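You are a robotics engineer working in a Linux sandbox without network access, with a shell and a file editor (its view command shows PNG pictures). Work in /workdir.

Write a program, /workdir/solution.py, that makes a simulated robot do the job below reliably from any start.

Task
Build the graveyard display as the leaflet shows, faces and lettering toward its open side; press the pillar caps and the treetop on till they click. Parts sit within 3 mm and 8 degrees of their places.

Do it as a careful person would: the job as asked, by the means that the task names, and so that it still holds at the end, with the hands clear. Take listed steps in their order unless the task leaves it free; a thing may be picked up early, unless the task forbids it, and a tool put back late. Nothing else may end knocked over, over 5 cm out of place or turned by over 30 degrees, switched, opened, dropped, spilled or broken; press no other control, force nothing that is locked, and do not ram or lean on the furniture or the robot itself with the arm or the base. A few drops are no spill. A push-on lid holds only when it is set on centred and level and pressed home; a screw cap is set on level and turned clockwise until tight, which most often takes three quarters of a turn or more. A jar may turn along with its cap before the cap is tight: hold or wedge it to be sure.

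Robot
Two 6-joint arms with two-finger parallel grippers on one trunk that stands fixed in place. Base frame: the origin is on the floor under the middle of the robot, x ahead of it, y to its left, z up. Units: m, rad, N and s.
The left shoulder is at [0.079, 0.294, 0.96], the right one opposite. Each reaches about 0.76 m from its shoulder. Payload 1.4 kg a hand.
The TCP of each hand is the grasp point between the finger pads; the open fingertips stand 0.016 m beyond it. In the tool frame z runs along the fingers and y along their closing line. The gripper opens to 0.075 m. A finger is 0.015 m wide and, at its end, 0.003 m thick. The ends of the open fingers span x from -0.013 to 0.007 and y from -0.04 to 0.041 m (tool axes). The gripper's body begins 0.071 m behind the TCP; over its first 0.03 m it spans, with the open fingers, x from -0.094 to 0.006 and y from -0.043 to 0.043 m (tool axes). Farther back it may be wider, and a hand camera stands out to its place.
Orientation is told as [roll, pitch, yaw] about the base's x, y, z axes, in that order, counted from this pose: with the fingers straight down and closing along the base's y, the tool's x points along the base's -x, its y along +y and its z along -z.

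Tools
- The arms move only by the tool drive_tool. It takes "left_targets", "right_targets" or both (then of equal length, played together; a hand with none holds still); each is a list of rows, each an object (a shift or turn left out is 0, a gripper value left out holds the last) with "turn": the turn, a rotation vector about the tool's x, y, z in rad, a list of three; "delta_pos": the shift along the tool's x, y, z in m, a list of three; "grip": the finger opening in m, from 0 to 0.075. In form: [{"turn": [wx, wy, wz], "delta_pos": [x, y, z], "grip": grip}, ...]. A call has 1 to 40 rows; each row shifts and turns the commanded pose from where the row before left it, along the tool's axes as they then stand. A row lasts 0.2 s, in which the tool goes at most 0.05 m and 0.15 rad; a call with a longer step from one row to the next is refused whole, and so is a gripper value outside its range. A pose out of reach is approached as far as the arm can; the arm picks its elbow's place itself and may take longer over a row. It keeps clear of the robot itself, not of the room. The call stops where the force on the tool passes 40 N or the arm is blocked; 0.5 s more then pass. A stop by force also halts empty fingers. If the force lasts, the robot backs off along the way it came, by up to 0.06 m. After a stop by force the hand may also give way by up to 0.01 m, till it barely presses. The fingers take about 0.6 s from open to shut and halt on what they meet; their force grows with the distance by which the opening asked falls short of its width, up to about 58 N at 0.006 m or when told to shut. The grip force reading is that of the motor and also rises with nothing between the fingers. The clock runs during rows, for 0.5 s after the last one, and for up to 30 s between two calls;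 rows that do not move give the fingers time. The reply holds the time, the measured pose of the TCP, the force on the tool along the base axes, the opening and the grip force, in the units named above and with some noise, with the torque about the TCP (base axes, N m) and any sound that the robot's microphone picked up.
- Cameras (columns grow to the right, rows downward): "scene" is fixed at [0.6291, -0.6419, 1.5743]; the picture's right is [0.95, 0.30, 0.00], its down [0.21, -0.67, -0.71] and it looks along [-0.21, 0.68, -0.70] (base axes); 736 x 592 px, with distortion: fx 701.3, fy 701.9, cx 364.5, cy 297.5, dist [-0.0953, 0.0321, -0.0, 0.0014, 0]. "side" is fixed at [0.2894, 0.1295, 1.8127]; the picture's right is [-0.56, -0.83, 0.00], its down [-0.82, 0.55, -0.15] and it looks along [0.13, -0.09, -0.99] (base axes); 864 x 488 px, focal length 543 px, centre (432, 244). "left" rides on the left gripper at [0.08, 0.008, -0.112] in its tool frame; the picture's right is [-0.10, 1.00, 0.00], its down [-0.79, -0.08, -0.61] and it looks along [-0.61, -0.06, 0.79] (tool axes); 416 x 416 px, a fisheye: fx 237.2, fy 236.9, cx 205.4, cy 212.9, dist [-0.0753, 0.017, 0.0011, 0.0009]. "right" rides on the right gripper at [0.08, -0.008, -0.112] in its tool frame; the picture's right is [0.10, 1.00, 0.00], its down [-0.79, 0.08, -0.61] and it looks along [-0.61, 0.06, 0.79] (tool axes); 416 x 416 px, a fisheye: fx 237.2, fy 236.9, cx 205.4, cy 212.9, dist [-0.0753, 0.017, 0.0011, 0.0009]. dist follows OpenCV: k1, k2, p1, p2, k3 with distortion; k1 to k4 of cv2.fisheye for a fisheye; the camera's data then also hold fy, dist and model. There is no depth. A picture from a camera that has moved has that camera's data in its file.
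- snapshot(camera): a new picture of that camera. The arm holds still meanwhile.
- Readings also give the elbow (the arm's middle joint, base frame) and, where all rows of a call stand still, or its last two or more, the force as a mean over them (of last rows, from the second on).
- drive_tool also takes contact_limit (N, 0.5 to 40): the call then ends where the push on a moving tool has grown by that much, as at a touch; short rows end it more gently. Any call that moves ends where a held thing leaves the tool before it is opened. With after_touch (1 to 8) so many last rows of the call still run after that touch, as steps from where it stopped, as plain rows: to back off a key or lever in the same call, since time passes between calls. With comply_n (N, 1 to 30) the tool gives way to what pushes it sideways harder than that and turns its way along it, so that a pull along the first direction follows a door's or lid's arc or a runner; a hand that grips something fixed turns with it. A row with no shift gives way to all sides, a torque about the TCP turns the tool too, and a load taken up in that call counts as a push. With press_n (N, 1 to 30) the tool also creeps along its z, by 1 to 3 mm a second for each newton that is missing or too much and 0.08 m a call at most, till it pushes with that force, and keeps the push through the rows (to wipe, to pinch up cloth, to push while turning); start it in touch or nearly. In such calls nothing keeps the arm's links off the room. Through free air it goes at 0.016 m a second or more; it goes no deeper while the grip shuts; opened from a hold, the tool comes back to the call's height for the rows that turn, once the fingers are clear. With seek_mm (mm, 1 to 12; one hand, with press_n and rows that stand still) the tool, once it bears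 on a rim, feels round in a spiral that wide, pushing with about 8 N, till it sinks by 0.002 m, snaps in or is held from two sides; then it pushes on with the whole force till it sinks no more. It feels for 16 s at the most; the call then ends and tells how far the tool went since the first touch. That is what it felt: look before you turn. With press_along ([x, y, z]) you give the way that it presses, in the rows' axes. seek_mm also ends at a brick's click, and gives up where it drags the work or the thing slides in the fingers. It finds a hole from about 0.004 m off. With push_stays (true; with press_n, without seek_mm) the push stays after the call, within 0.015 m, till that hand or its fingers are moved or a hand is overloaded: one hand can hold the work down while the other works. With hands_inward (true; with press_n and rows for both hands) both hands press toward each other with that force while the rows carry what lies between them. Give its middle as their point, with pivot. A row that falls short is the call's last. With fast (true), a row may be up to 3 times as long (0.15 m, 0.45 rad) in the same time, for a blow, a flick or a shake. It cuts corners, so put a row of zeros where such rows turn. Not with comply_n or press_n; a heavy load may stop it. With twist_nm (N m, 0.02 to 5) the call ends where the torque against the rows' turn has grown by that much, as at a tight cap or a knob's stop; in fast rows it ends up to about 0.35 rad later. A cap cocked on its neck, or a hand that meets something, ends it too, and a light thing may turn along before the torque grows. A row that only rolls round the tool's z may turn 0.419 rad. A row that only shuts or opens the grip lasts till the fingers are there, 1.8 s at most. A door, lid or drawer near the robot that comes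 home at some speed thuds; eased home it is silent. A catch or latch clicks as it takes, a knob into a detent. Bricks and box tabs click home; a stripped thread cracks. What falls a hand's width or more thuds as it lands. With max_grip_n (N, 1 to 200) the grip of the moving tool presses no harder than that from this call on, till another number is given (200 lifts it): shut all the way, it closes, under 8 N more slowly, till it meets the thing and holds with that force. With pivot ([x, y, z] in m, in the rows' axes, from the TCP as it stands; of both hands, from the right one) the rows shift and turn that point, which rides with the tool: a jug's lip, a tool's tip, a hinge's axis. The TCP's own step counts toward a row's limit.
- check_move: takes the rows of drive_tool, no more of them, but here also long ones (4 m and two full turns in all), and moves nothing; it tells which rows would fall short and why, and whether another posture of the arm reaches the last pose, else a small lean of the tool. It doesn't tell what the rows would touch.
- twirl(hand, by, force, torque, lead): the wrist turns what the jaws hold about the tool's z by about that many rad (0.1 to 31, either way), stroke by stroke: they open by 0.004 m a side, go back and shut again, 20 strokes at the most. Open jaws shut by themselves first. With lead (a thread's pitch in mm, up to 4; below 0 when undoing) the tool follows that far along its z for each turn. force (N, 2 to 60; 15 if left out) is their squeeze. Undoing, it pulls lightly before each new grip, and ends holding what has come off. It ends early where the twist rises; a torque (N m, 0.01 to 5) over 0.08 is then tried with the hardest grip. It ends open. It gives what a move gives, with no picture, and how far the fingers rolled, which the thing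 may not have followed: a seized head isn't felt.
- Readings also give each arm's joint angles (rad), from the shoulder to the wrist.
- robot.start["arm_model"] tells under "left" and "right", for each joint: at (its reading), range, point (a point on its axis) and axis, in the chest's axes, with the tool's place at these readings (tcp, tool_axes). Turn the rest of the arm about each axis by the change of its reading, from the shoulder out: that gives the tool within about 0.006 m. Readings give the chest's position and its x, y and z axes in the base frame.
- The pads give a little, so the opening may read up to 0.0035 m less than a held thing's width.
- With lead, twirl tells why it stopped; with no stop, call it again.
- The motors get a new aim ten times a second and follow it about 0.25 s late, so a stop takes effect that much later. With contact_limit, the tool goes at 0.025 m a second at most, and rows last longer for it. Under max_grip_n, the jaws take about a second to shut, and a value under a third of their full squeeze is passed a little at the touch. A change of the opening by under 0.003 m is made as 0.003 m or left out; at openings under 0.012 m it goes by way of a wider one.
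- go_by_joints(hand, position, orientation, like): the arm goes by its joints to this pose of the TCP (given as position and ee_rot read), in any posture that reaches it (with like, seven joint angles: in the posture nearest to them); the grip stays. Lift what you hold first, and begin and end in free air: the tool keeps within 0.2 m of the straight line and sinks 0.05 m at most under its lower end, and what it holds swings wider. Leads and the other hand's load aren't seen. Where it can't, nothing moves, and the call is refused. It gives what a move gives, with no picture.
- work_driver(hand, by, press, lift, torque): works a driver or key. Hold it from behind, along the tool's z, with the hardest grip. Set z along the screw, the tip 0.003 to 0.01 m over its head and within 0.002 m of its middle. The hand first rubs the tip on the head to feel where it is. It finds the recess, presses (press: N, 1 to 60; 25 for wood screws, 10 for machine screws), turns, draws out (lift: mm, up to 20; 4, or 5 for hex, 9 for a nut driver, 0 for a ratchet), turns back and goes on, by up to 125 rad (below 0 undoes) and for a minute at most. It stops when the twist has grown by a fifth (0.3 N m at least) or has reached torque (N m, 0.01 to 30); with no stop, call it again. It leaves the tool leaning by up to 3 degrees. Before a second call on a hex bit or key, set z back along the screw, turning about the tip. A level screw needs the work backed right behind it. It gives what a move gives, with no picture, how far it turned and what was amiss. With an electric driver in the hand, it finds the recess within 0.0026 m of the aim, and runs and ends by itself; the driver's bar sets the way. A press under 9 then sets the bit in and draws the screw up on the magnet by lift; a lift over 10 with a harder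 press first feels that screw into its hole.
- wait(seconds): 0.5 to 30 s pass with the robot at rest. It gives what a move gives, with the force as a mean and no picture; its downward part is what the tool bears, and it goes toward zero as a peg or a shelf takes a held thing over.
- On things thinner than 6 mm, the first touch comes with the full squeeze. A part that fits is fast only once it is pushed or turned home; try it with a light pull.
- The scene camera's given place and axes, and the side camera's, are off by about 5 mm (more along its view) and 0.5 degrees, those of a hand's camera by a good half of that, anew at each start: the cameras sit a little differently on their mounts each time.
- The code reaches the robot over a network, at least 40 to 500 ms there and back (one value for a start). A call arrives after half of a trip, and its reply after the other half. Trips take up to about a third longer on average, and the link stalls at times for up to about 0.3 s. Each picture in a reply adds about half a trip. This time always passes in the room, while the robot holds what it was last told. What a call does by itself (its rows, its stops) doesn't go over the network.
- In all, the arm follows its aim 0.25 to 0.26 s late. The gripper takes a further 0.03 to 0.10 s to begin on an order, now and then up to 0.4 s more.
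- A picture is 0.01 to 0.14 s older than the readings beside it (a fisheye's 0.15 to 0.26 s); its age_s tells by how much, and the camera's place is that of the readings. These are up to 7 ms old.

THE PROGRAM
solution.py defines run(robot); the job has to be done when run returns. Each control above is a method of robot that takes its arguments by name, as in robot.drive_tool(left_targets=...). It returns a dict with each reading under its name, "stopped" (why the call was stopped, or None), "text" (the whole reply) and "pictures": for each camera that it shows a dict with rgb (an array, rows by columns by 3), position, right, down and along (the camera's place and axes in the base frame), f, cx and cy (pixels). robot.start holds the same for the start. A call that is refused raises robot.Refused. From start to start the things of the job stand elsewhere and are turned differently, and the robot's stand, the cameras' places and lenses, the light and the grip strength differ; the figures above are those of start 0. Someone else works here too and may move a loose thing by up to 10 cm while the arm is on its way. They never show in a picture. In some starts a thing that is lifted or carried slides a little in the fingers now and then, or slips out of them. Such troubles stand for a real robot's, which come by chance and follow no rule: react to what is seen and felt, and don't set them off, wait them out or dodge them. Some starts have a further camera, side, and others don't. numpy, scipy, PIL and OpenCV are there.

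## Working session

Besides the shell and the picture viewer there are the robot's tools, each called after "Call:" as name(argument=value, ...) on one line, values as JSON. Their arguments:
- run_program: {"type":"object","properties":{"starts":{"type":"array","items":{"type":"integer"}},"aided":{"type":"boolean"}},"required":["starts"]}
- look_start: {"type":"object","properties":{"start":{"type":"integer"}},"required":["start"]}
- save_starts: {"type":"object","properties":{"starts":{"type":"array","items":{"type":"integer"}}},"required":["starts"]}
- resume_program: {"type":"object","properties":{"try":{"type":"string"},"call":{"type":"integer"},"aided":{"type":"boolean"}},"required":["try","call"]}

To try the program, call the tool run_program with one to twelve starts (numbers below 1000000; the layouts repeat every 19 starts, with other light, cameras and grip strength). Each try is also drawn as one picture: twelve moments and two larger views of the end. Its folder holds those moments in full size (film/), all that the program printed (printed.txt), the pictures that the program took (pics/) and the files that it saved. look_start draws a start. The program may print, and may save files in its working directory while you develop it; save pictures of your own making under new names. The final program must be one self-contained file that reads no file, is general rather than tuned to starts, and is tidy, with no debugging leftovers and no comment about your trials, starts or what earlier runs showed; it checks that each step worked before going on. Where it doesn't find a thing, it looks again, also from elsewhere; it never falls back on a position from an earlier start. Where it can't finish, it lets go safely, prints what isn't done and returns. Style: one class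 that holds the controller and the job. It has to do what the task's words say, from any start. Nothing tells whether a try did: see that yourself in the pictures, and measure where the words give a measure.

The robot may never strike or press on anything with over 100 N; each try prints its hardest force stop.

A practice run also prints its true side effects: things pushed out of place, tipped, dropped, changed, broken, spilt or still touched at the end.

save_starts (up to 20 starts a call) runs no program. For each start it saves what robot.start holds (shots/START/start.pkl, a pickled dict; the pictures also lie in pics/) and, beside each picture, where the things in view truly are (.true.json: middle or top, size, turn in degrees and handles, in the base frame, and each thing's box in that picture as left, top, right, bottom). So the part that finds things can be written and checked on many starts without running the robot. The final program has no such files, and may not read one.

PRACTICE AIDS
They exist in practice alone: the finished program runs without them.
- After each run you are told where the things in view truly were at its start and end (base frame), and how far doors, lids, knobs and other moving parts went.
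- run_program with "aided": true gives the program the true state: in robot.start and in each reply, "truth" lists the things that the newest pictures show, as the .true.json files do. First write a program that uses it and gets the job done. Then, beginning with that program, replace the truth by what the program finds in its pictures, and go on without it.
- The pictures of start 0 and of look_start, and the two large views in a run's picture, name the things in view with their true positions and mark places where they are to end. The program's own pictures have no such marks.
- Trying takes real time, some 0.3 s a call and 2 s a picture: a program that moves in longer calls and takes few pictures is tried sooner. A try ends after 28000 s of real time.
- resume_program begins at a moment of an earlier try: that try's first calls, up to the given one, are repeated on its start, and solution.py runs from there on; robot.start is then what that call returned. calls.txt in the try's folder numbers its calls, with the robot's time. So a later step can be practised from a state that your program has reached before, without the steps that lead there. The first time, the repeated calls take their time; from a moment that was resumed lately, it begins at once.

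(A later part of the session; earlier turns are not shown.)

```bash
cd /workdir && cat src/d_arms.py src/d_grasps.py
```

```text
# ---------------------------------------------------------------- the arms

JOINT_LOW = np.array([-2.583, -1.536, 0.035, -1.536, 0.035, -2.059])
JOINT_HIGH = np.array([3.019, 2.059, 3.054, 1.536, 3.107, 2.059])
JOINT_READINGS = [0, 1, 3, 4, 5, 6]
JOINT_LAG = np.array([4.0, 16.0, 10.0, 9.5, 9.5, 7.3]) * 1e-3
UPPER_ARM, FOREARM, ELBOW_BEND = 0.264, np.hypot(0.245, 0.06), np.arctan2(0.06, 0.245)
WRIST_TO_TOOL = np.array([0.044, 0, 0.1664])
LINKS = np.array([pose(offset) for offset in ((0, 0, 0), (0.02, 0, 0), (0, 0, UPPER_ARM), (-0.06, 0, 0.245),
                                              (0, 0, 0.074), (0, 0, 0), WRIST_TO_TOOL)])
JOINT_AXES = np.array([2, 1, 1, 1, 0, 2])
JOINT_STIFFNESS = np.array([80.0, 80.0, 75.0, 10.0, 10.0, 10.0])
LINK_MASSES = [(1, (0, 0, 0.13), 1.2), (2, (-0.05, 0, 0.12), 0.9), (3, (0, 0, 0.06), 0.4), (4, (0, 0, 0.03), 0.35),
               (5, (0.005, 0, 0.07), 0.7)]
CAMERA_MOUNTS = {1: pose((0.08, 0.008, -0.1116), turn((-0.4950, -0.5468, 1.6012))),
                 -1: pose((0.08, -0.008, -0.1116), turn((-0.5330, -0.4824, 1.4158)))}
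DOWNWARD = np.diag([-1.0, 1.0, -1.0])

# What lies between a joint's reading and its true angle, in mrad, as mean and spread: wander with the
# posture, offset, sag per N m, play against the last motion, and play taken up by the wrist's weight.
FLAW_MEANS = np.r_[np.zeros(12), 0.74, 0, 5, 6, -2.7, -0.8, -0.1, -0.4, -1.2, -0.8, 2.2, 0.9, 0.7] * 1e-3
FLAW_SPREADS = np.r_[0.6, 0.6, 0.7, 1.5, 1.5, 1.5, 7, 9, 9, 40, 25, 40, 0.3, 0.7, 1.4, 6, 0.9, 0.5, 0.4, 0.6, 0.8, 0.8,
                     1, 0.7, 0.7] * 1e-3


def arm_root(side):
    return pose((0.06, 0.3 * side, 0.96))


def arm_frames(side, q):
    """The frames of the six joints and of the tool, from the arm's root, for one or many sets of angles."""
    angles = (np.asarray(q) - [0, 0, 0, 0, np.pi / 2, 0]) * [-side, 1, 1, 1, -side, -side]
    frames = np.broadcast_to(LINKS, angles.shape[:-1] + LINKS.shape).copy()
    joints, i, j = np.arange(6), (JOINT_AXES + 1) % 3, (JOINT_AXES + 2) % 3
    frames[..., joints, i, i] = frames[..., joints, j, j] = np.cos(angles)
    frames[..., joints, j, i], frames[..., joints, i, j] = np.sin(angles), -np.sin(angles)
    for k in range(1, 7):
        frames[..., k, :, :] = frames[..., k - 1, :, :] @ frames[..., k, :, :]
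    return frames


def joint_axes(side, frames):
    return np.array([-side * UP, frames[1, :3, 1], frames[2, :3, 1], frames[3, :3, 1], -side * frames[4, :3, 0],
                     -side * frames[5, :3, 2]])


def arm_jacobian(side, frames):
    axes = joint_axes(side, frames)
    return np.vstack([np.cross(axes, frames[6, :3, 3] - frames[:6, :3, 3]).T, axes.T])


def solve_arm(side, tools):
    """Joint angles for tool poses given from the arm's root, and how much the stretched arm has to spare."""
    turns = tools[..., :3, :3]
    wrist = tools[..., :3, 3] - turns @ WRIST_TO_TOOL
    bearing = np.arctan2(wrist[..., 1], wrist[..., 0])
    c, s = np.cos(bearing)[..., None], np.sin(bearing)[..., None]
    ahead, across = c * turns[..., 0, :] + s * turns[..., 1, :], c * turns[..., 1, :] - s * turns[..., 0, :]
    swing = np.arcsin(np.clip(-across[..., 2], -1, 1))
    pitch = np.arctan2(ahead[..., 2], turns[..., 2, 2]) % (2 * np.pi)
    roll = np.arctan2(across[..., 0], across[..., 1])
    x = np.hypot(wrist[..., 0], wrist[..., 1]) - 0.02 - 0.074 * np.sin(pitch)
    y = wrist[..., 2] - 0.074 * np.cos(pitch)
    span = np.hypot(x, y)
    bend = np.arccos(np.clip((span ** 2 - UPPER_ARM ** 2 - FOREARM ** 2) / (2 * UPPER_ARM * FOREARM), -1, 1))
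    shoulder = np.arctan2(x, y) - np.arctan2(FOREARM * np.sin(bend), UPPER_ARM + FOREARM * np.cos(bend))
    q = np.stack([-side * bearing, shoulder, bend + ELBOW_BEND, pitch - shoulder - bend - ELBOW_BEND,
                  np.pi / 2 - side * swing, -side * roll], -1)
    return q, UPPER_ARM + FOREARM - span


def flaw_table(side, q, way):
    """The matrix that turns an arm's flaws into errors of its joint angles."""
    frames = arm_frames(side, q)
    moments = np.zeros((6, 3))
    for link, centre, mass in LINK_MASSES:
        moments[:link + 1] += 9.81 * mass * (apply(frames[link], centre) - frames[:link + 1, :3, 3])
    axes = joint_axes(side, frames)
    load = moments[:, 0] * axes[:, 1] - moments[:, 1] * axes[:, 0]
    return np.hstack([np.eye(6), np.eye(6), np.diag(load)[:, 1:5], np.diag(way), np.diag(np.tanh(load / 0.03))[:, 3:]])


def hand_turn(bearing, tilt):
    """A hand that points down, then is tilted so that its fingers reach out toward the bearing."""
    return rot_z(bearing) @ rot_y(-tilt) @ DOWNWARD


def lever(offset):
    """The matrix that carries a nudge about one point over to a point this far from it."""
    out = np.eye(6)
    out[:3, 3:] = -skew(offset)
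    return out


def both(rotation):
    return np.kron(np.eye(2), rotation)


# ---------------------------------------------------------------- room for the arm

def row_of_balls(start, end, radius, count):
    return np.c_[np.linspace(start, end, count), np.full(count, radius)] * MM


def finger_balls(fine):
    """Balls (x, y, z, radius) that cover the finger on the tool's +y side when the hand is shut."""
    tip, stem = hand_shape(1, 0).solids[:2]
    groups = [(skin(model([tip]), 0.0035 if fine else 0.01), 0), (skin(model([stem]), 0.009 if fine else 0.02), 1.5 * MM)]
    return np.vstack([np.c_[points, np.full(len(points), radius)] for points, radius in groups]
                     + [row_of_balls((-70, y, -67), (-96, y, -67), 6, 4) for y in (8, 20)])


FINGER_BALLS = {fine: finger_balls(fine) for fine in (False, True)}
PALM_BALLS = np.vstack([row_of_balls((-2, y, -81), (-88, y, -81), 12, 6) for y in (-34, -12, 12, 34)]
                       + [row_of_balls((-44, 0, -100), (-44, 0, -175), 32, 4), row_of_balls((-82, 0, -98), (0, 0, 0), 18, 1)])
LINK_BALLS = [(1, row_of_balls((0, 0, 130), (0, 0, 264), 42, 4)), (2, row_of_balls((-55, 0, 30), (-60, 0, 245), 38, 7)),
              (3, row_of_balls((0, 0, 40), (-62, 0, 68), 43, 2))]


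def hand_balls(sides, gap, fine):
    """Balls that cover the hand, with the camera as it sits on the given sides, in the tool's frame."""
    finger = FINGER_BALLS[fine] + [0, gap / 2, 0, 0]
    cameras = [row_of_balls((-10, 0, -112), (75, 8 * side, -121), 8, 9) for side in sides]
    cameras += [row_of_balls((88.5, 9 * side, -123), (0, 0, 0), 17, 1) for side in sides]
    return np.vstack([finger, finger * [1, -1, 1, 1], PALM_BALLS] + cameras)


def carried(places, balls):
    """The middles of the balls for each of many poses, as x, y and z tables."""
    rows = np.moveaxis(places[:, :3], 1, 0).astype(np.float32)
    return rows @ np.c_[balls[:, :3], np.ones(len(balls))].T.astype(np.float32)


def make_obstacle(shape, place, margin=0.0):
    solids = moved(shape.solids, place)
    lows, highs = (np.array([pick(part.corners, 0) for part in solids]) for pick in (np.min, np.max))
    return Record(solids=solids, lows=lows, highs=highs, margin=margin)


def clearance(middles, radii, obstacles, horizon=0.02):
    """For each row of balls, the least room between them and the obstacles, up to a horizon."""
    room = np.full(middles.shape[1], horizon)
    low, high = (middles - radii).min(2), (middles + radii).max(2)
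    for obstacle in obstacles:
        reach = horizon + obstacle.margin
        start, end = obstacle.lows.min(0)[:, None] - reach, obstacle.highs.max(0)[:, None] + reach
        rows = np.flatnonzero(np.all((high > start) & (low < end), 0))
        if not len(rows):
            continue
        near = middles[:, rows]
        row, ball = np.nonzero(np.all((near + radii > start[..., None]) & (near - radii < end[..., None]), 0))
        points = near[:, row, ball]
        gaps = np.full(len(row), reach)
        for part, start, end in zip(obstacle.solids, obstacle.lows, obstacle.highs):
            boxed = np.maximum(start[:, None] - points, points - end[:, None]).max(0) - radii[ball]
            close = np.flatnonzero(boxed < gaps)
            outside = (part.normals @ points[:, close] - part.offsets[:, None]).max(0) - radii[ball[close]]
            gaps[close] = np.minimum(gaps[close], np.maximum(outside, boxed[close]))
        np.minimum.at(room, rows[row], gaps - obstacle.margin)
    return room


# ---------------------------------------------------------------- grasps

PAD_SPOTS = np.array([(-0.5, 0, 10.5), (-2, 0, 4)]) * MM
OPENING = 9 * MM
WIDE = 75 * MM
STAND_OFF = 45 * MM
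HOVER = 26 * MM
FINGERTIPS = np.array([0.75, 0, 15.5]) * MM
FORK = np.array([0, -1.5, 20.5]) * MM
FORK_PRESSES = np.array([pose(FORK, hand_turn(yaw * DEG, 15 * DEG)) @ pose(-FINGERTIPS) for yaw in (0, 180, 50, 230, 117, 297)])
FENCE_HOLDS = np.array([pose((x, 0, 0.035), hand_turn(yaw * DEG, tilt * DEG)) @ pose(-PAD_SPOTS[0])
                        for x, yaw, tilt in product((-0.03, 0, 0.03), (0, 180), (0, 20, 40))])
FENCE_LEANS = (0, -8, 8, -14, 14, -20, 20, -26, 26, -32, 32)


def grasp_table(kind):
    """All ways to pinch a kind, by family and variant. Any variant of a family leaves the thing held alike."""
    if kind.grasps:
        return kind.grasps
    leans = FENCE_LEANS if kind.name == "fence" else (0,)
    variants = np.array([(2 * np.pi * k / kind.turns, lean * DEG) for k in range(kind.turns) for lean in leans])
    spins = np.array([pose(rotation=rot_z(spin)) for spin in variants[:, 0]])
    families = []
    for middle, yaw, width in kind.pinches:
        yaws = np.arange(12, 372, 15) if yaw is None else np.arange(yaw, yaw + 360, 90 if kind.turns == 4 else 180)
        for closing in yaws[yaws - yaws[0] < 360 / kind.turns]:
            for tilt in np.arange(-180, 180, 10):
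                for spot in PAD_SPOTS:
                    attitude = hand_turn((closing - 90) * DEG, tilt * DEG)
                    tools = [pose(np.multiply(middle, MM), rot_x(lean * DEG) @ attitude) @ pose(-spot) for lean in leans]
                    families.append((tools, width * MM, spot))
    tools = spins @ np.tile([family[0] for family in families], (1, kind.turns, 1, 1))
    widths, spots = (np.array([family[k] for family in families]) for k in (1, 2))
    openings = widths[:, None] + OPENING + 0.024 * np.abs(np.sin(variants[:, 1]))
    costs = np.zeros(openings.shape) + np.abs(variants[:, 1]) / (8 * DEG)
    own = [make_obstacle(kind.bulk, np.eye(4))]
    for width in np.unique(widths):
        rows = np.flatnonzero(widths == width)
        for gap, back, needed in ((width + OPENING, 0, 1.5), (width + OPENING, 0.012, 1.5), (width + OPENING, 0.026, 1.5),
                                  (width, 0, -1.6)):
            balls = hand_balls((-1, 1), gap, True)
            room = clearance(carried(tools[rows, 0] @ pose((0, 0, -back)), balls), balls[:, 3], own, 0.002)
            costs[rows[room < needed * MM]] = np.inf
    kept = np.isfinite(costs[:, 0])
    held = spins @ tools[:, :1]
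    costs += 8 * np.abs(held[:, :1, 0, 3] + (held[:, :1, :3, :3] @ spots[:, None, :, None])[..., 0, 0])
    kind.grasps = Record(tools=tools[kept], held=held[kept], openings=openings[kept], costs=costs[kept],
                         widths=widths[kept], spots=spots[kept], leaning=variants[:, 1] != 0)
    return kind.grasps


def make_move(arm, grasps, family, variant):
    return Record(arm=arm, choice=(family, variant), width=grasps.widths[family], spot=grasps.spots[family],
                  grasp=grasps.tools[family, variant], held=grasps.held[family, variant],
                  opening=grasps.openings[family, variant], leaning=grasps.leaning[variant])


def resting(shape, rotation, x, y, floor=TABLE):
    """The pose of a shape that is turned so and lies on a floor with its middle over x, y."""
    middle = rotation @ shape.middle
    return pose((x - middle[0], y - middle[1], floor - (shape.corners @ rotation[2]).min()), rotation)
```

```bash
cd /workdir && cat src/e_core.py
```

```text
# ---------------------------------------------------------------- the controller and the job

class Builder:
    """Builds the graveyard display. One filter estimates the arms' flaws and the places of all things."""

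    def __init__(self, robot):
        self.robot = robot
        self.covariance = np.zeros((0, 0))
        self.frames = []
        self.seated = {}
        self.reserved = []
        self.mirages = []
        self.clicks = self.drags = 0
        self.busy = None
        self.audited = set()
        self.chance = np.random.default_rng(0)
        self.arms = [self.add_arm("left", 1), self.add_arm("right", -1)]
        self.things = [self.add_thing(KINDS[name]) for name in ("rack", "stand", "leaflet", "plinth")]
        self.rack, self.stand, self.leaflet, self.plinth = self.things
        self.parts = [self.add_thing(seat.kind) for seat in SEATS]
        self.things += self.parts
        self.read(robot.start)

    # ------------------------------------------------------------ estimation

    def add_state(self, covariance):
        first = len(self.covariance)
        self.covariance = block_diag(self.covariance, covariance)
        return slice(first, len(self.covariance))

    def add_frame(self, parent, place, spreads):
        frame = Record(slot=self.add_state(np.diag(np.square(spreads))), parent=parent, place=place)
        self.frames.append(frame)
        return frame

    def add_arm(self, name, side):
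        start = self.robot.start
        angles = np.array(start[name + "_joint angles"])[JOINT_READINGS]
        arm = Record(slot=self.add_state(np.diag(FLAW_SPREADS ** 2)), name=name, side=side, flaws=FLAW_MEANS.copy(),
                     angles=angles, command=angles, doubt=0.3, way=np.zeros(6), bias=np.zeros(3), held=None,
                     lens=make_lens(start["pictures"][name]), table=None, parked=False, pinch=None, grasp=None)
        arm.root = self.add_frame(None, nudged(arm_root(side), np.array([0, 0, 0, 0, -0.011, 0])),
                                  [1 * MM, 1 * MM, 3 * MM, 0.007, 0.007, 0.001])
        arm.camera = self.add_frame(arm, CAMERA_MOUNTS[side], [3.5 * MM, 3.5 * MM, 4.5 * MM, 0.005, 0.005, 0.005])
        return arm

    def add_thing(self, kind):
        thing = self.add_frame(None, np.eye(4), np.zeros(6))
        thing.kind, thing.shape, thing.lost, thing.faced, thing.fast = kind, kind.shape, True, False, False
        thing.failures, thing.searches, thing.signs = 0, 0, np.zeros(len(FACE_SPINS))
        return thing

    def locate(self, frame):
        """The pose of a frame (of an arm: its tool) in the room, and how it depends on the filter's state."""
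        if frame is None:
            return np.eye(4), np.zeros((6, len(self.covariance)))
        if hasattr(frame, "angles"):
            table = flaw_table(frame.side, frame.angles, frame.way)
            joints = arm_frames(frame.side, frame.angles + table @ frame.flaws)
            parent, local, own = frame.root, joints[6], arm_jacobian(frame.side, joints) @ table
        else:
            parent, local, own = frame.parent, frame.place, np.eye(6)
        base, jacobian = self.locate(parent)
        place = base @ local
        jacobian = lever(place[:3, 3] - base[:3, 3]) @ jacobian
        jacobian[:, frame.slot] = both(base[:3, :3]) @ own
        return place, jacobian

    def where(self, frame):
        return self.locate(frame)[0]

    def relate(self, origin, frame):
        """Like locate, but as seen from another frame."""
        base, base_jacobian = self.locate(origin)
        place, jacobian = self.locate(frame)
        return (inverse(base) @ place,
                both(base[:3, :3].T) @ (jacobian - lever(place[:3, 3] - base[:3, 3]) @ base_jacobian))

    def attach(self, thing, parent):
        thing.place, jacobian = self.relate(parent, thing)
        thing.parent = parent
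        self.covariance[thing.slot] = jacobian @ self.covariance
        self.covariance[:, thing.slot] = self.covariance @ jacobian.T

    def loosen(self, thing, spreads, about=None):
        """Allow that a thing has moved by so much (mm and degrees), turning about a point in its parent's frame."""
        back = lever(np.zeros(3) if about is None else thing.place[:3, 3] - about)
        self.covariance[thing.slot, thing.slot] += back @ np.diag(np.square(np.multiply(spreads, UNITS))) @ back.T

    def reset(self, thing, parent, place, spreads, about=None):
        thing.parent, thing.place, thing.lost = parent, place, False
        self.covariance[thing.slot] = self.covariance[:, thing.slot] = 0
        self.loosen(thing, spreads, about)

    def fuse(self, sightings):
        """Take in sightings: each gives evidence on the pose of a frame as seen from its origin."""
        information = block_diag(*[s.information for s in sightings])
        total = np.zeros(len(self.covariance))
        for _ in range(3):
            relations = [self.relate(s.origin, s.frame) for s in sightings]
            jacobian = np.vstack([r[1] for r in relations])
            pull = np.concatenate([s.pull + s.information @ difference(s.place, r[0])
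                                   for s, r in zip(sightings, relations)])
            shared = self.covariance @ jacobian.T
            gain = shared @ np.linalg.inv(np.eye(len(pull)) + information @ jacobian @ shared)
            step = gain @ (pull + information @ jacobian @ total) - total
            total += step
            for arm in self.arms:
                arm.flaws += step[arm.slot]
            for frame in self.frames:
                frame.place = nudged(frame.place, step[frame.slot])
            if np.abs(step).max() < 0.003:
                break
        self.covariance -= gain @ information @ shared.T
        self.covariance = (self.covariance + self.covariance.T) / 2

    # ------------------------------------------------------------ readings and motion

    def read(self, reply):
        self.clicks += "snap" in reply.get("text", "")
        for arm in self.arms:
            name = arm.name + "_"
            angles = np.array(reply[name + "joint angles"])[JOINT_READINGS]
            arm.position = np.array(reply[name + "position"]) - arm_root(arm.side)[:3, 3]
            frames = arm_frames(arm.side, angles)
            slope = arm_jacobian(arm.side, frames)[:3]
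            angles = angles + slope.T @ np.linalg.solve(slope @ slope.T + 0.01 * np.eye(3),
                                                        arm.position - arm.bias - frames[6, :3, 3])
            change = angles - arm.angles
            if np.abs(change).max() > 0.003 or norm(slope @ change) > 0.4 * MM:
                arm.way = np.where(np.abs(change) > 0.003, np.sign(change), arm.way)
                arm.angles = angles
                self.wander(arm, np.exp(-norm(change) / 0.6))
            arm.gap = reply[name + "finger_gap"]
            arm.squeeze = reply[name + "grip_force"]
            arm.force = np.array(reply.get(name + "mean force") or reply[name + "ft_force"])

    def wander(self, arm, kept):
        own = slice(arm.slot.start, arm.slot.start + 6)
        arm.flaws[:6] *= kept
        self.covariance[own] *= kept
        self.covariance[:, own] *= kept
        self.covariance[own, own] += np.diag((1 - kept * kept) * FLAW_SPREADS[:6] ** 2)

    def readings_for(self, arm, tool, way):
        """The joint readings at which the tool truly has this pose."""
        q = solve_arm(arm.side, inverse(arm.root.place) @ tool)[0]
        return q - flaw_table(arm.side, q - arm.flaws[6:12], way) @ arm.flaws

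    def send(self, arm, commands, grip=None, **options):
        """Drive through commanded joint angles, one row each."""
        poses = [arm_frames(arm.side, q)[6] for q in [arm.command] + list(commands)]
        steps = [inverse(a) @ b for a, b in zip(poses, poses[1:])]
        rows = [{"delta_pos": step[:3, 3].round(7).tolist(), "turn": turn_vector(step[:3, :3]).round(7).tolist()}
                for step in steps]
        if grip is not None:
            rows[0]["grip"] = float(grip)
        reply = self.robot.drive_tool(**{arm.name + "_targets": rows}, **options)
        arm.command = commands[-1]
        self.read(reply)
        return reply

    def follow(self, arm, path, rest=0, free=True, **options):
        """Move along joint readings, one row each, leading each joint by its friction.

        The end of a free move shows how far the command that the robot holds has drifted."""
        way = np.sign(arm.command - arm.angles)
        commands, before, run = [], arm.angles, np.zeros(6)
        for i, q in enumerate(path):
            ahead = path[min(i + 2, len(path) - 1)] - before
            way = np.where(np.abs(ahead) > 0.002, np.sign(ahead), way)
            run = np.where(way * (q - before) >= 0, run, 0) + q - before
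            commands.append(q + way * JOINT_LAG)
            before = q
        commands = self.paced(arm, commands) + commands[-1:] * rest
        for first in range(0, len(commands), 40):
            reply = self.send(arm, commands[first:first + 40], **options)
            self.note("reply", reply)
            if reply["stopped"] or "out of reach" in reply["text"]:
                arm.command, arm.doubt = arm.angles + arm.way * JOINT_LAG, 1.0
                if arm.held and "left the tool" in reply["text"]:
                    self.attach(arm.held, None)
                    self.lose(arm.held)
                    arm.held = None
                    raise RuntimeError("a part slipped out of the fingers")
                return reply
        if free:
            arm.command = arm.command + arm.doubt * (np.abs(run) > 0.04) * (arm.angles - path[-1])
            arm.doubt = max(0.25, 0.6 * arm.doubt)
        return reply

    @staticmethod
    def paced(arm, commands):
        """The commands, with others put in where a step is too long for a row."""
        out = [arm.command]
        for q in commands:
            start = out[-1]
            for count in range(1, 99):
                between = np.linspace(start, q, count + 1)
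                poses = [arm_frames(arm.side, b)[6] for b in between]
                steps = np.array([difference(a, b) for a, b in zip(poses, poses[1:])])
                if np.linalg.norm(steps[:, :3], axis=1).max() < 0.045 and np.linalg.norm(steps[:, 3:], axis=1).max() < 0.14:
                    break
            out += list(between[1:])
        return out[1:]

    def swing(self, arm, tool, rest=0, **options):
        """Move the tool to a pose, all joints evenly."""
        goal = self.readings_for(arm, tool, np.zeros(6))
        goal = self.readings_for(arm, tool, np.sign(goal - arm.angles))
        return self.follow(arm, [goal], rest, **options)

    def glide(self, arm, tool, rows=4, rest=0, **options):
        """Move the tool to a pose in a straight line, easing in."""
        start = self.where(arm)
        step = difference(tool, start)
        way = np.sign(self.readings_for(arm, tool, arm.way) - arm.angles)
        shares = np.sin(np.linspace(0, np.pi / 2, rows + 1)[1:])
        return self.follow(arm, [self.readings_for(arm, nudged(start, k * step), way) for k in shares], rest, **options)

    def land(self, arm, tool, point, lift, rest=1):
        """Come down on a pose from a little off it, turning about a point on the way.

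        Every joint then moves enough for its friction to act alike each time."""
        goal = solve_arm(arm.side, inverse(arm.root.place) @ tool)[0]
        axes = joint_axes(arm.side, arm.root.place @ arm_frames(arm.side, goal))[3:]
        starts = np.array([shifted(turned_about(tool, point, 1.8 * DEG * np.dot(signs, axes)), lift)
                           for signs in product((-1, 1), repeat=3)])
        postures, strain = self.strain(arm, starts)
        moving = np.minimum(np.abs(postures - goal) / JOINT_LAG, 3).min(1)
        if self.where(arm)[2, 3] < tool[2, 3]:
            self.glide(arm, shifted(self.where(arm), 0.7 * lift), 2, free=False)
        self.glide(arm, starts[np.argmax(moving - 0.2 * np.minimum(strain, 50))], 3, free=False)
        self.glide(arm, tool, 8, rest, free=False)

    def press(self, arm, angles, force, point):
        """Command what makes the joints' springs push with this force at a point of the tool."""
        frames = arm.root.place @ arm_frames(arm.side, self.posture(arm))
        torques = (lever(point - frames[6, :3, 3]) @ arm_jacobian(arm.side, frames))[:3].T @ force
        goal = angles + torques / JOINT_STIFFNESS
        reply = self.send(arm, self.paced(arm, np.linspace(arm.command, goal, 4)[1:]) + [goal] * 2)
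        if reply["stopped"]:
            arm.command, arm.doubt = arm.angles, 1.0
        return reply

    def set_grip(self, arm, gap, **options):
        return self.send(arm, [arm.command], grip=gap, **options)

    # ------------------------------------------------------------ seeing

    def snapshot(self, arm):
        picture = self.robot.snapshot(camera=arm.name)["pictures"][arm.name]
        tool = inverse(arm_root(arm.side)) @ given_pose(picture) @ inverse(CAMERA_MOUNTS[arm.side])
        arm.angles, arm.bias = solve_arm(arm.side, tool)[0], arm.position - tool[:3, 3]
        view = self.blank_view(arm, self.where(arm.camera), arm.gap + 1.2 * MM * bool(arm.held))
        view.image = picture["rgb"].astype(np.float32)
        if arm.table is None:
            arm.table = table_tone(view.image, view.usable)
        view.table, view.traits = arm.table, traits_of(view.image, arm.table)
        view.bare = likeness(view.traits, 0).astype(np.float32)
        return view

    @staticmethod
    def blank_view(arm, camera, gap):
        lens, tool = arm.lens, inverse(arm.camera.place)
        palm = draw(lens, [Record(shape=PALM, place=tool)], (0, 0, lens.width, lens.height), False)[1][0]
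        return Record(arm=arm, lens=lens, pose=camera, hand=Record(shape=hand_shape(arm.side, gap), place=tool, prior=None),
                      usable=lens.usable & (cv2.dilate((palm > 0).astype(np.uint8), np.ones((15, 15))) == 0))

    def scene(self, view, without=()):
        """The hand and all known bodies, in the camera's frame."""
        bodies = [(thing.shape, self.where(thing)) for thing in self.things if not thing.lost and thing not in without]
        bodies += [(BEAM, np.eye(4))] + ([(OPEN_TABLE, np.eye(4))] if self.rack.lost else [(BENCH, self.where(self.rack))])
        return [view.hand] + [Record(shape=shape, place=inverse(view.pose) @ place) for shape, place in bodies]

    def study_hand(self, view):
        """Find how the camera sits on the hand from the fingers in its picture."""
        arm, place = view.arm, view.hand.place
        hand = Record(shape=view.hand.shape, place=place, prior=(place, np.diag(np.array([0.004] * 3 + [0.005] * 3) ** -2)),
                      roughness=lambda _: np.diag(np.array([0.5 * MM] * 3 + [0.003] * 3) ** 2))
        match(view, [hand], (40, 150, 390, 370), [5, 5, 4, 3, 2, 2, 1, 1, 0, 0, 0])
        self.fuse([sighting(arm.camera, arm, **vars(hand.evidence))])
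        view.hand.place = inverse(arm.camera.place)

    def fit(self, view, thing):
        """Fit one thing's model to a view, starting from what the filter expects."""
        arm, lens = view.arm, view.lens
        expected, jacobian = self.relate(arm.camera, thing)
        spread = jacobian @ self.covariance @ jacobian.T + np.diag(np.array([0.3 * MM] * 3 + [0.003] * 3) ** 2)
        values, vectors = np.linalg.eigh(spread)
        steps, place = (vectors * np.sqrt(values)).T, expected
        doubt = max(np.abs(to_pixels(lens, apply(nudged(place, step), thing.shape.frame))
                           - to_pixels(lens, apply(place, thing.shape.frame))).mean() for step in steps)
        if doubt > 3.5:
            steps = steps @ (both(view.pose[:3, :3]) @ lever(place[:3, :3] @ thing.shape.middle)).T
            place = inverse(view.pose) @ climb([view], thing.kind.dots, (view.pose @ place)[None], steps, self.chance, 90)[0]
            doubt = 2 + 0.05 * doubt
        box = pixel_box(lens, apply(place, thing.shape.frame), 8 + 4 * doubt)
        if box is None:
            return None
        own, scenery = list(thing.shape.solids), []
        for other in self.things:
            if other.parent is thing and not other.lost:
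                own += moved(other.shape.solids, other.place)
            elif other is not thing and not other.lost:
                seen = inverse(view.pose) @ self.where(other)
                if pixel_box(lens, apply(seen, other.shape.frame), 0, box):
                    scenery += moved(other.shape.solids, seen)
        body = Record(shape=model(moved(own, np.eye(4))), place=place, prior=(expected, np.linalg.inv(2 * spread)),
                      roughness=lambda place: model_spread(thing, place))
        bodies = [body, view.hand] + ([Record(shape=model(scenery), place=np.eye(4), prior=None)] if scenery else [])
        copy = match(view, bodies, box, [level for level in (6, 4, 4, 3, 2, 2, 1.5) if level < 2.5 * doubt] + [1, 0.5, 0, 0])
        mine = (copy.spread.get(1, 0) > 0.3) & view.usable[box[1]:box[3], box[0]:box[2]]
        if mine.sum() < 30:
            return None
        found = sighting(arm.camera, thing, **vars(body.evidence))
        gain, covered, _ = support([view], thing.kind.dots, (view.pose @ body.place)[None])[:, 0]
        step = difference(body.place, expected)
        found.copy, found.backing = copy, gain / (covered + 1)
        found.misfit = float(np.mean(np.log1p(copy.misfit[mine] / 6)))
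        found.surprise = float(np.sqrt(step @ np.linalg.solve(spread, step)))
        return found

    def track(self, view, thing, slack, about=None):
        """Update a thing's pose from a view, allowing for a move by the slack if need be. Tells whether it is there."""
        view.pose = self.where(view.arm.camera)
        expect(view, self.scene(view, self.parts + [thing]))
        found = self.fit(view, thing)
        if found and (found.misfit > 0.8 or found.surprise > 4.5 or found.backing < -0.1):
            self.loosen(thing, slack, about)
            found = self.fit(view, thing)
        self.note("track", view, thing, found)
        if found and found.misfit < 0.9 and found.backing > -0.1:
            self.fuse([found])
            view.pose = self.where(view.arm.camera)
            return True
        return False

    def in_sight(self, view, thing):
        """How many pixels of a thing the view should show, as last expected."""
        return 0 if thing.lost else support([view], thing.kind.dots, self.where(thing)[None])[1, 0]

    def notice_gaps(self, view):
        """Count parts as lost if the view shows the bare ground in their places."""
        expect(view, self.scene(view, self.parts))
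        for thing in self.parts:
            if not thing.lost and not thing.fast and thing.parent not in self.arms:
                gain, covered, _ = support([view], thing.kind.dots, self.where(thing)[None])[:, 0]
                if gain < -0.62 * covered - 15:
                    self.note("gap", thing, gain, covered)
                    self.lose(thing)

    def lose(self, thing):
        thing.lost, thing.faced, thing.fast, thing.searches, thing.signs = True, False, False, 0, np.zeros(len(FACE_SPINS))
        self.unseat(thing)

    def unseat(self, thing):
        self.seated = {name: other for name, other in self.seated.items() if other is not thing}

    def note(self, *what):
        pass
```

```bash
cd /workdir && cat src/f_find.py
```

```text
    # ------------------------------------------------------------ finding things

    def survey(self):
        """Find the bench and everything on it, and learn the arms' flaws on the way."""
        for arm in self.arms:
            self.park(arm)
        views, need = [], None
        for arm in self.arms:
            views.append(self.overview(arm))
            self.find_leaflet(views)
            cells = self.ground(0.02)
            need = np.ones(len(cells))[:, None] * np.ones(len(SIDES)) if need is None else need
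            views += islice(self.views_of(cells, need, [arm]), 7)
            self.find_leaflet(views)
            self.park(arm)
        self.discover(views)

    def overview(self, arm):
        """A view from high up in which the plinth and the bench are recognised."""
        for number, (bearing, tilt) in enumerate(((-40, 25), (-25, 35), (-55, 25), (-35, 10))):
            place = arm_root(arm.side)[:3, 3] + rot_z(arm.side * bearing * DEG) @ (0.32, 0, 0.02)
            self.travel(arm, pose(place, hand_turn(arm.side * (bearing + 15) * DEG, tilt * DEG)), WIDE, 3)
            view = self.snapshot(arm)
            if number == 0:
                self.study_hand(view)
            if self.watch_plinth(view) and (not self.rack.lost or self.find_bench(view)):
                return self.observe(view, False)
        raise RuntimeError("the plinth and the bench are not in sight")

    def watch_plinth(self, view):
        """Track the plinth in a view, or look for it anew. Tells whether the view shows it."""
        if not self.plinth.lost:
            expect(view, self.scene(view, self.parts + [self.plinth]))
            if self.in_sight(view, self.plinth) < 1500:
                return False
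            self.loosen(self.plinth, (0.1, 0.1, 0, 0, 0, 0.05))
            if self.track(view, self.plinth, (5, 5, 0, 0, 0, 3)):
                return True
        dots, self.plinth.lost = self.plinth.kind.dots, True
        expect(view, self.scene(view, self.parts))
        grid = np.array([pose((x, y, TABLE)) for x in np.arange(0.24, 0.84, 0.03) for y in np.arange(-0.45, 0.5, 0.03)])
        starts = best_of([view], dots, grid, 1) @ FACE_SPINS[:18:6]
        place = best_of([view], dots, climb([view], dots, starts, sliding(25, 15), self.chance, 30), 1)
        place = best_of([view], dots, climb([view], dots, place @ FACE_SPINS[::18], tumbling(4, 2), self.chance, 40), 1)[0]
        gain, covered, _ = support([view], dots, place[None])[:, 0]
        if gain < 0.35 * covered or covered < 2500:
            return False
        self.reset(self.plinth, None, pose((*place[:2, 3], TABLE), rot_z(yaw_of(place))), (25, 25, 0, 0, 0, 4))
        self.plinth.lost = not self.track(view, self.plinth, (5, 5, 0, 0, 0, 3))
        return not self.plinth.lost

    def find_bench(self, view):
        """Find the table with its rack and stand, on which the plinth lies."""
        expect(view, self.scene(view))
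        view.explained[:] = 0.5
        middle = self.where(self.plinth)[:3, 3]
        grid = np.array([pose(middle, rot_z(yaw * DEG)) @ pose((-x, -y, 0)) for yaw in range(-170, 0, 10)
                         for x in np.arange(0, 0.45, 0.03) for y in np.arange(-0.16, 0.06, 0.03)])
        places = climb([view], LANDMARKS, best_of([view], LANDMARKS, grid, 6), sliding(15, 4), self.chance, 24)
        place = best_of([view], LANDMARKS, places, 1)
        gain, covered, _ = support([view], LANDMARKS, place)[:, 0]
        self.note("bench", place[0, :3, 3] * 1e3, yaw_of(place[0]) / DEG, gain, covered)
        if gain < 0.1 * covered:
            return False
        self.reset(self.rack, None, place[0], (5, 5, 0, 0, 0, 1.5))
        self.reset(self.stand, None, place[0] @ STAND_ON_BENCH, (6, 6, 0, 0, 0, 2))
        return True

    def find_leaflet(self, views):
        self.recall(views, [self.leaflet])
        starts = self.where(self.rack) @ np.array([pose((x, 0.095, 0)) for x in (0.14, 0.22)])
        places = climb(views, LEAFLET_FOOT, starts, sliding(20, 2), self.chance, 20, 10)
        self.reset(self.leaflet, None, best_of(views, LEAFLET_FOOT, places, 1)[0], (3, 3, 0, 0, 0, 1))

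    def recall(self, views, without=()):
        """Bring earlier views up to date with what is known now."""
        for view in views:
            view.pose = self.where(self.rack) @ view.from_rack
            expect(view, self.scene(view, without))

    def observe(self, view, with_plinth=True):
        """Learn from a view what it tells of the known things."""
        if with_plinth:
            self.watch_plinth(view)
        for holder in (self.rack, self.stand):
            self.adopt([view], self.seat_guesses([slot for slot in SLOTS if getattr(self, slot.base) is holder]))
            expect(view, self.scene(view, self.parts + [holder]))
            if self.in_sight(view, holder) > 1000:
                self.track(view, holder, (0, 0, 0, 0, 0, 0))
        self.notice_gaps(view)
        view.from_rack = self.relate(self.rack, view.arm.camera)[0]
        return view

    def ground(self, spacing):
        """A grid of points just above the table, the plinth, the rack and the stand."""
        grid = np.stack(np.meshgrid(np.arange(-0.122, 0.56, spacing), np.arange(-0.245, 0.245, spacing), [0], indexing="ij"), -1)
        points = apply(self.where(self.rack), grid.reshape(-1, 3))
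        for holder in (self.plinth, self.rack, self.stand):
            body, local = holder.shape.solids[0].corners, apply(inverse(self.where(holder)), points)
            points[np.all(np.abs(local[:, :2]) < body.max(0)[:2], 1) & (not holder.lost), 2] = TABLE + body[:, 2].max()
        return points + Z * GROUND_RISE

    def views_of(self, points, need, arms, near=0.22):
        """Yield views, each from where a camera sees most of the points from the sides that are still needed."""
        while True:
            options = [self.vantage(arm, points, need, near) for arm in arms]
            best = max(options, key=lambda option: option.worth * (1 if option.arm.parked else 1.3))
            if best.worth <= 0:
                return
            arm = best.arm
            need *= (1 - 0.85 * best.sights) * (1 - 0.4 * best.sights.max(1, keepdims=True))
            self.park(self.other(arm))
            self.travel(arm, best.tool, None if arm.held else WIDE, 3)
            yield self.observe(self.snapshot(arm))

    def vantage(self, arm, points, need, near):
        """The best of many random poses for an arm's camera."""
        count, chance = 1500, self.chance
        aims = points[chance.choice(len(points), count, p=need.sum(1) / need.sum())]
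        bearings = np.arctan2(*(aims - arm.root.place[:3, 3]).T[1::-1]) + chance.normal(0, 0.9, count)
        angles = np.c_[bearings, -chance.uniform(-0.3, 0.9, count), chance.normal(0, 0.25, count)]
        tools = np.tile(np.eye(4), (count, 1, 1))
        tools[:, :3, :3] = Rotation.from_euler("ZYX", angles).as_matrix() @ DOWNWARD
        rays = np.c_[chance.uniform(-0.5, 0.5, count), chance.uniform(-0.6, -0.1, count), np.ones(count)]
        rays *= (near * chance.uniform(0.7, 1.4, count) / np.linalg.norm(rays, axis=1))[:, None]
        tools[:, :3, 3] = aims - np.einsum("nij,nj->ni", tools[:, :3, :3], apply(arm.camera.place, rays))
        postures, strain = self.strain(arm, tools)
        lowest = TABLE + (0.095 if any(thing.lost for thing in self.things) else 0.04) + 0.05 * bool(arm.held)
        kept = np.flatnonzero((strain < 1.2) & (tools[:, 2, 3] > lowest))[:150]
        if len(kept):
            kept = kept[self.room_for(arm, postures[kept], WIDE, self.obstacles([arm.held]), False, horizon=0.03) > 0.022]
        if not len(kept):
            return Record(arm=arm, worth=0)
        blank, heights = self.blank_view(arm, np.eye(4), WIDE), self.heights([arm.held])
        blank.nearness = np.where(blank.usable, draw(arm.lens, [blank.hand], (0, 0, arm.lens.width, arm.lens.height), False)[0][0], 1e3).ravel()
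        best = Record(arm=arm, worth=0)
        for tool in tools[kept]:
            camera = tool @ arm.camera.place
            _, distances, clear = glimpse(blank, apply(inverse(camera), points).T)
            ways = (camera[:3, 3] - points) / distances[:, None]
            marks = points[:, None] + ways[:, None] * np.minimum(SIGHT_STEPS, distances[:, None])[..., None]
            clear &= np.all(heights[height_cells(marks)] < marks[..., 2], 1)
            sights = np.maximum(ways @ SIDES.T, 0) ** 3 * (clear * np.minimum(near / distances, 1) ** 2)[:, None]
            if np.sum(sights * need) > best.worth:
                best = Record(arm=arm, worth=np.sum(sights * need), tool=tool, sights=sights)
        return best

    def heights(self, without):
        """A map of how high the known things stand."""
        heights = np.zeros((HEIGHT_CELLS, HEIGHT_CELLS))
        for thing in self.things:
            if not thing.lost and thing not in without:
                points = apply(self.where(thing), thing.kind.points)
                np.maximum.at(heights, height_cells(points), points[:, 2])
        return heights

    def odd_sites(self, views):
        """Points of the ground at which all views show something that is not known."""
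        points, totals = self.ground(0.003), 0
        for view in views:
            pixels, distances, clear = glimpse(view, apply(inverse(view.pose), points).T)
            weights = clear / np.maximum(distances, 0.2) ** 3
            totals = totals + np.array([weights * (1 - view.explained[pixels]), weights])
        odd = (totals[0] > 0.8 * (totals[1] + 3)).reshape(len(np.arange(-0.122, 0.56, 0.003)), -1)
        odd = blurred(odd.astype(np.float32), 2.0)
        return thinned(points[((odd == maximum_filter(odd, 5)) & (odd > 0.45)).ravel()], 0.008) - Z * GROUND_RISE

    def missing(self, kind):
        return [thing for thing in self.parts if thing.kind is kind and thing.lost]

    def seat_guesses(self, seats):
        """Guesses that lost parts stand in those of the seats that are free."""
        guesses = []
        for seat in seats:
            base, kind = getattr(self, seat.base), seat.kind
            if self.missing(kind) and not base.lost and not self.occupant(seat) and all(name in self.seated for name in seat.on):
                spins = FACE_SPINS[::3] if kind.name in ("doll", "treetop") else FACE_SPINS[:1]
                guesses += [Record(kind=kind, place=self.seat_pose(seat) @ spin, weight=1.15, base=base,
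                                   spreads=(0.4, 0.4, 1, 1.5, 1.5, 8 if len(spins) > 1 else 1)) for spin in spins]
        return guesses

    def occupant(self, seat):
        """The part that stands in or just over a seat, if any."""
        middle = apply(self.where(getattr(self, seat.base)), seat.place[:3, 3])
        for thing in self.parts:
            place = self.where(thing)
            if (thing.kind is seat.kind and not thing.lost and thing.parent not in self.arms
                    and norm((place[:3, 3] - middle) * [1, 1, 0.4]) < 0.008 and lean_of(place) < 30 * DEG):
                return thing
        return None

    def site_guesses(self, views, kind, sites, any_way):
        """Guesses that a part of this kind rests at one of the sites, or lies there in any way at all."""
        guesses, wanted = [], 4 + 3 * len(self.missing(kind))
        for up in kind.rests + [None] * any_way:
            upright = up is kind.rests[0]
            if up is None:
                turns = Rotation.random(150, random_state=self.chance).as_matrix()
            else:
                turns = [rot_z(yaw * DEG) @ turn(least_turn(up, Z)) for yaw in np.arange(0, 360 / (kind.turns if upright else 1), 22.5)]
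            places = np.array([pose(site) for site in sites])[:, None] @ np.array([resting(kind.shape, r, 0, 0, 0) for r in turns])
            gains, covered, _ = support(views, kind.dots, places.reshape(-1, 4, 4)).reshape(3, len(sites), -1)
            scores = np.maximum(gains, 0) ** 2 / (covered + 1)
            chosen = [k for k in np.argsort(-scores.max(1))[:wanted] if scores[k].max() > 0]
            if chosen:
                size = max(4, 0.2 * kind.shape.radius / MM)
                starts = places[chosen, scores[chosen].argmax(1)]
                ends = (climb(views, kind.dots, starts, tumbling(size, 14), self.chance, 40, 14) if up is None
                        else climb(views, kind.dots, starts, sliding(size, 12), self.chance))
                spreads = (3, 3, 3, 10, 10, 10) if up is None else (2, 2, 0.1, 0.1, 0.1, 6) if upright else (2, 2, 1, 6, 6, 6)
                guesses += [Record(kind=kind, place=place, weight=0.7 if up is None else 1 if upright else 0.9, base=None,
                                   spreads=spreads) for place in ends]
        return guesses

    def discover(self, views, any_way=False):
        """Give the lost parts the poses that account best for what the known scene leaves unexplained."""
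        self.recall(views)
        self.adopt(views, self.seat_guesses(SLOTS))
        sites, guesses = self.odd_sites(views), self.seat_guesses(SEATS)
        for kind in KINDS.values():
            if self.missing(kind) and len(sites):
                guesses += self.site_guesses(views, kind, sites, any_way)
        self.adopt(views, guesses)

    def adopt(self, views, guesses):
        """Accept the guesses that hold up, the best first."""
        accepted = 0
        for guess in guesses:
            guess.rated, guess.score = -1, np.inf
        while guesses:
            guess = guesses.pop(int(np.argmax([guess.score for guess in guesses])))
            kind, middle = guess.kind, apply(guess.place, guess.kind.shape.middle)
            if not self.missing(kind) or sum(other is kind and norm(middle - point) < 0.008 for other, point in self.mirages) > 1:
                continue
            if guess.rated < accepted:
                tables = [support([view], kind.dots, JITTERS @ guess.place) for view in views]
                guess.totals = sum(table[:, table[0].argmax()] for table in tables)
                guess.rated, guess.score = accepted, guess.weight * guess.totals[0]
                gain, covered, alike = guess.totals
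                needed = max(120, 0.2 * covered) if guess.base in (None, self.plinth) else 150 - min(covered, 130)
                guesses += [guess] * bool(gain > needed and alike > 0.45 * covered)
                continue
            thing = min(self.missing(kind), key=lambda thing: norm(self.where(thing)[:3, 3] - middle))
            self.reset(thing, guess.base, inverse(self.where(guess.base)) @ guess.place, guess.spreads)
            thing.faced = not kind.face
            self.note("found", thing, guess.totals)
            accepted += 1
            for view in views:
                expect(view, [Record(shape=kind.shape, place=inverse(view.pose) @ guess.place)], False)
                self.read_face(view, thing)

    def search(self, thing):
        """Look for a lost thing: first near where it was, then all over the bench."""
        thing.searches += 1
        cells = self.ground(0.02)
        distances = np.linalg.norm(cells[:, :2] - self.where(thing)[:2, 3], axis=1)
        need = np.exp(-0.5 * (distances / (0.06 * thing.searches ** 1.5)) ** 2)[:, None] * np.ones(len(SIDES)) + 1e-4
        views = []
        for view in islice(self.views_of(cells, need, self.arms), 1 + 2 * thing.searches):
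            views.append(view)
            if not thing.lost:
                break
        if not self.plinth.lost:
            self.discover(views, thing.searches > 1)

    def read_face(self, view, thing):
        """Gather what a view tells of where a thing's face is."""
        if not thing.faced:
            thing.signs += face_evidence(view, thing.kind, self.where(thing) @ FACE_SPINS)

    def inspect(self, thing):
        """Look at a thing from several sides, turning its model's face to where it most likely is, until that is plain."""
        middle = apply(self.where(thing), thing.shape.middle)
        options = np.arange(0, len(FACE_SPINS), 1 if thing.kind.name == "ghost" else len(FACE_SPINS) // 2)
        for view in islice(self.views_of((middle + Z * 0.02)[None], np.ones((1, len(SIDES))), self.arms, 0.17), 4):
            self.find_again(view, thing, (6, 6, 0.3, 0.5, 0.5, 10))
            expect(view, self.scene(view))
            self.read_face(view, thing)
            best = options[blurred(np.tile(thing.signs, 3)[None], 1.0)[0, len(FACE_SPINS) + options].argmax()]
            thing.place, thing.signs = thing.place @ FACE_SPINS[best], np.roll(thing.signs, -best)
            rivals = thing.signs[options[np.abs(wrap(options, len(FACE_SPINS))) > 9]]
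            self.note("signs", thing.kind.name, best * 5, thing.signs[0], rivals.max())
            if thing.signs[0] > rivals.max() + 0.35 and (len(options) == 2 or thing.signs[0] > 0.3):
                self.loosen(thing, (0.3, 0.3, 0, 0, 0, 6))
                thing.faced = self.track(view, thing, (2, 2, 0.3, 0.5, 0.5, 10))
                self.note("faced", thing.kind.name, yaw_of(self.where(thing)) / DEG)
                return

    def find_again(self, view, thing, slack):
        """Track a thing that the view must show."""
        if thing.lost or not self.track(view, thing, slack):
            self.mirages.append((thing.kind, apply(self.where(thing), thing.shape.middle)))
            self.lose(thing)
            raise RuntimeError(f"the {thing.kind.name} is not where it was")
```

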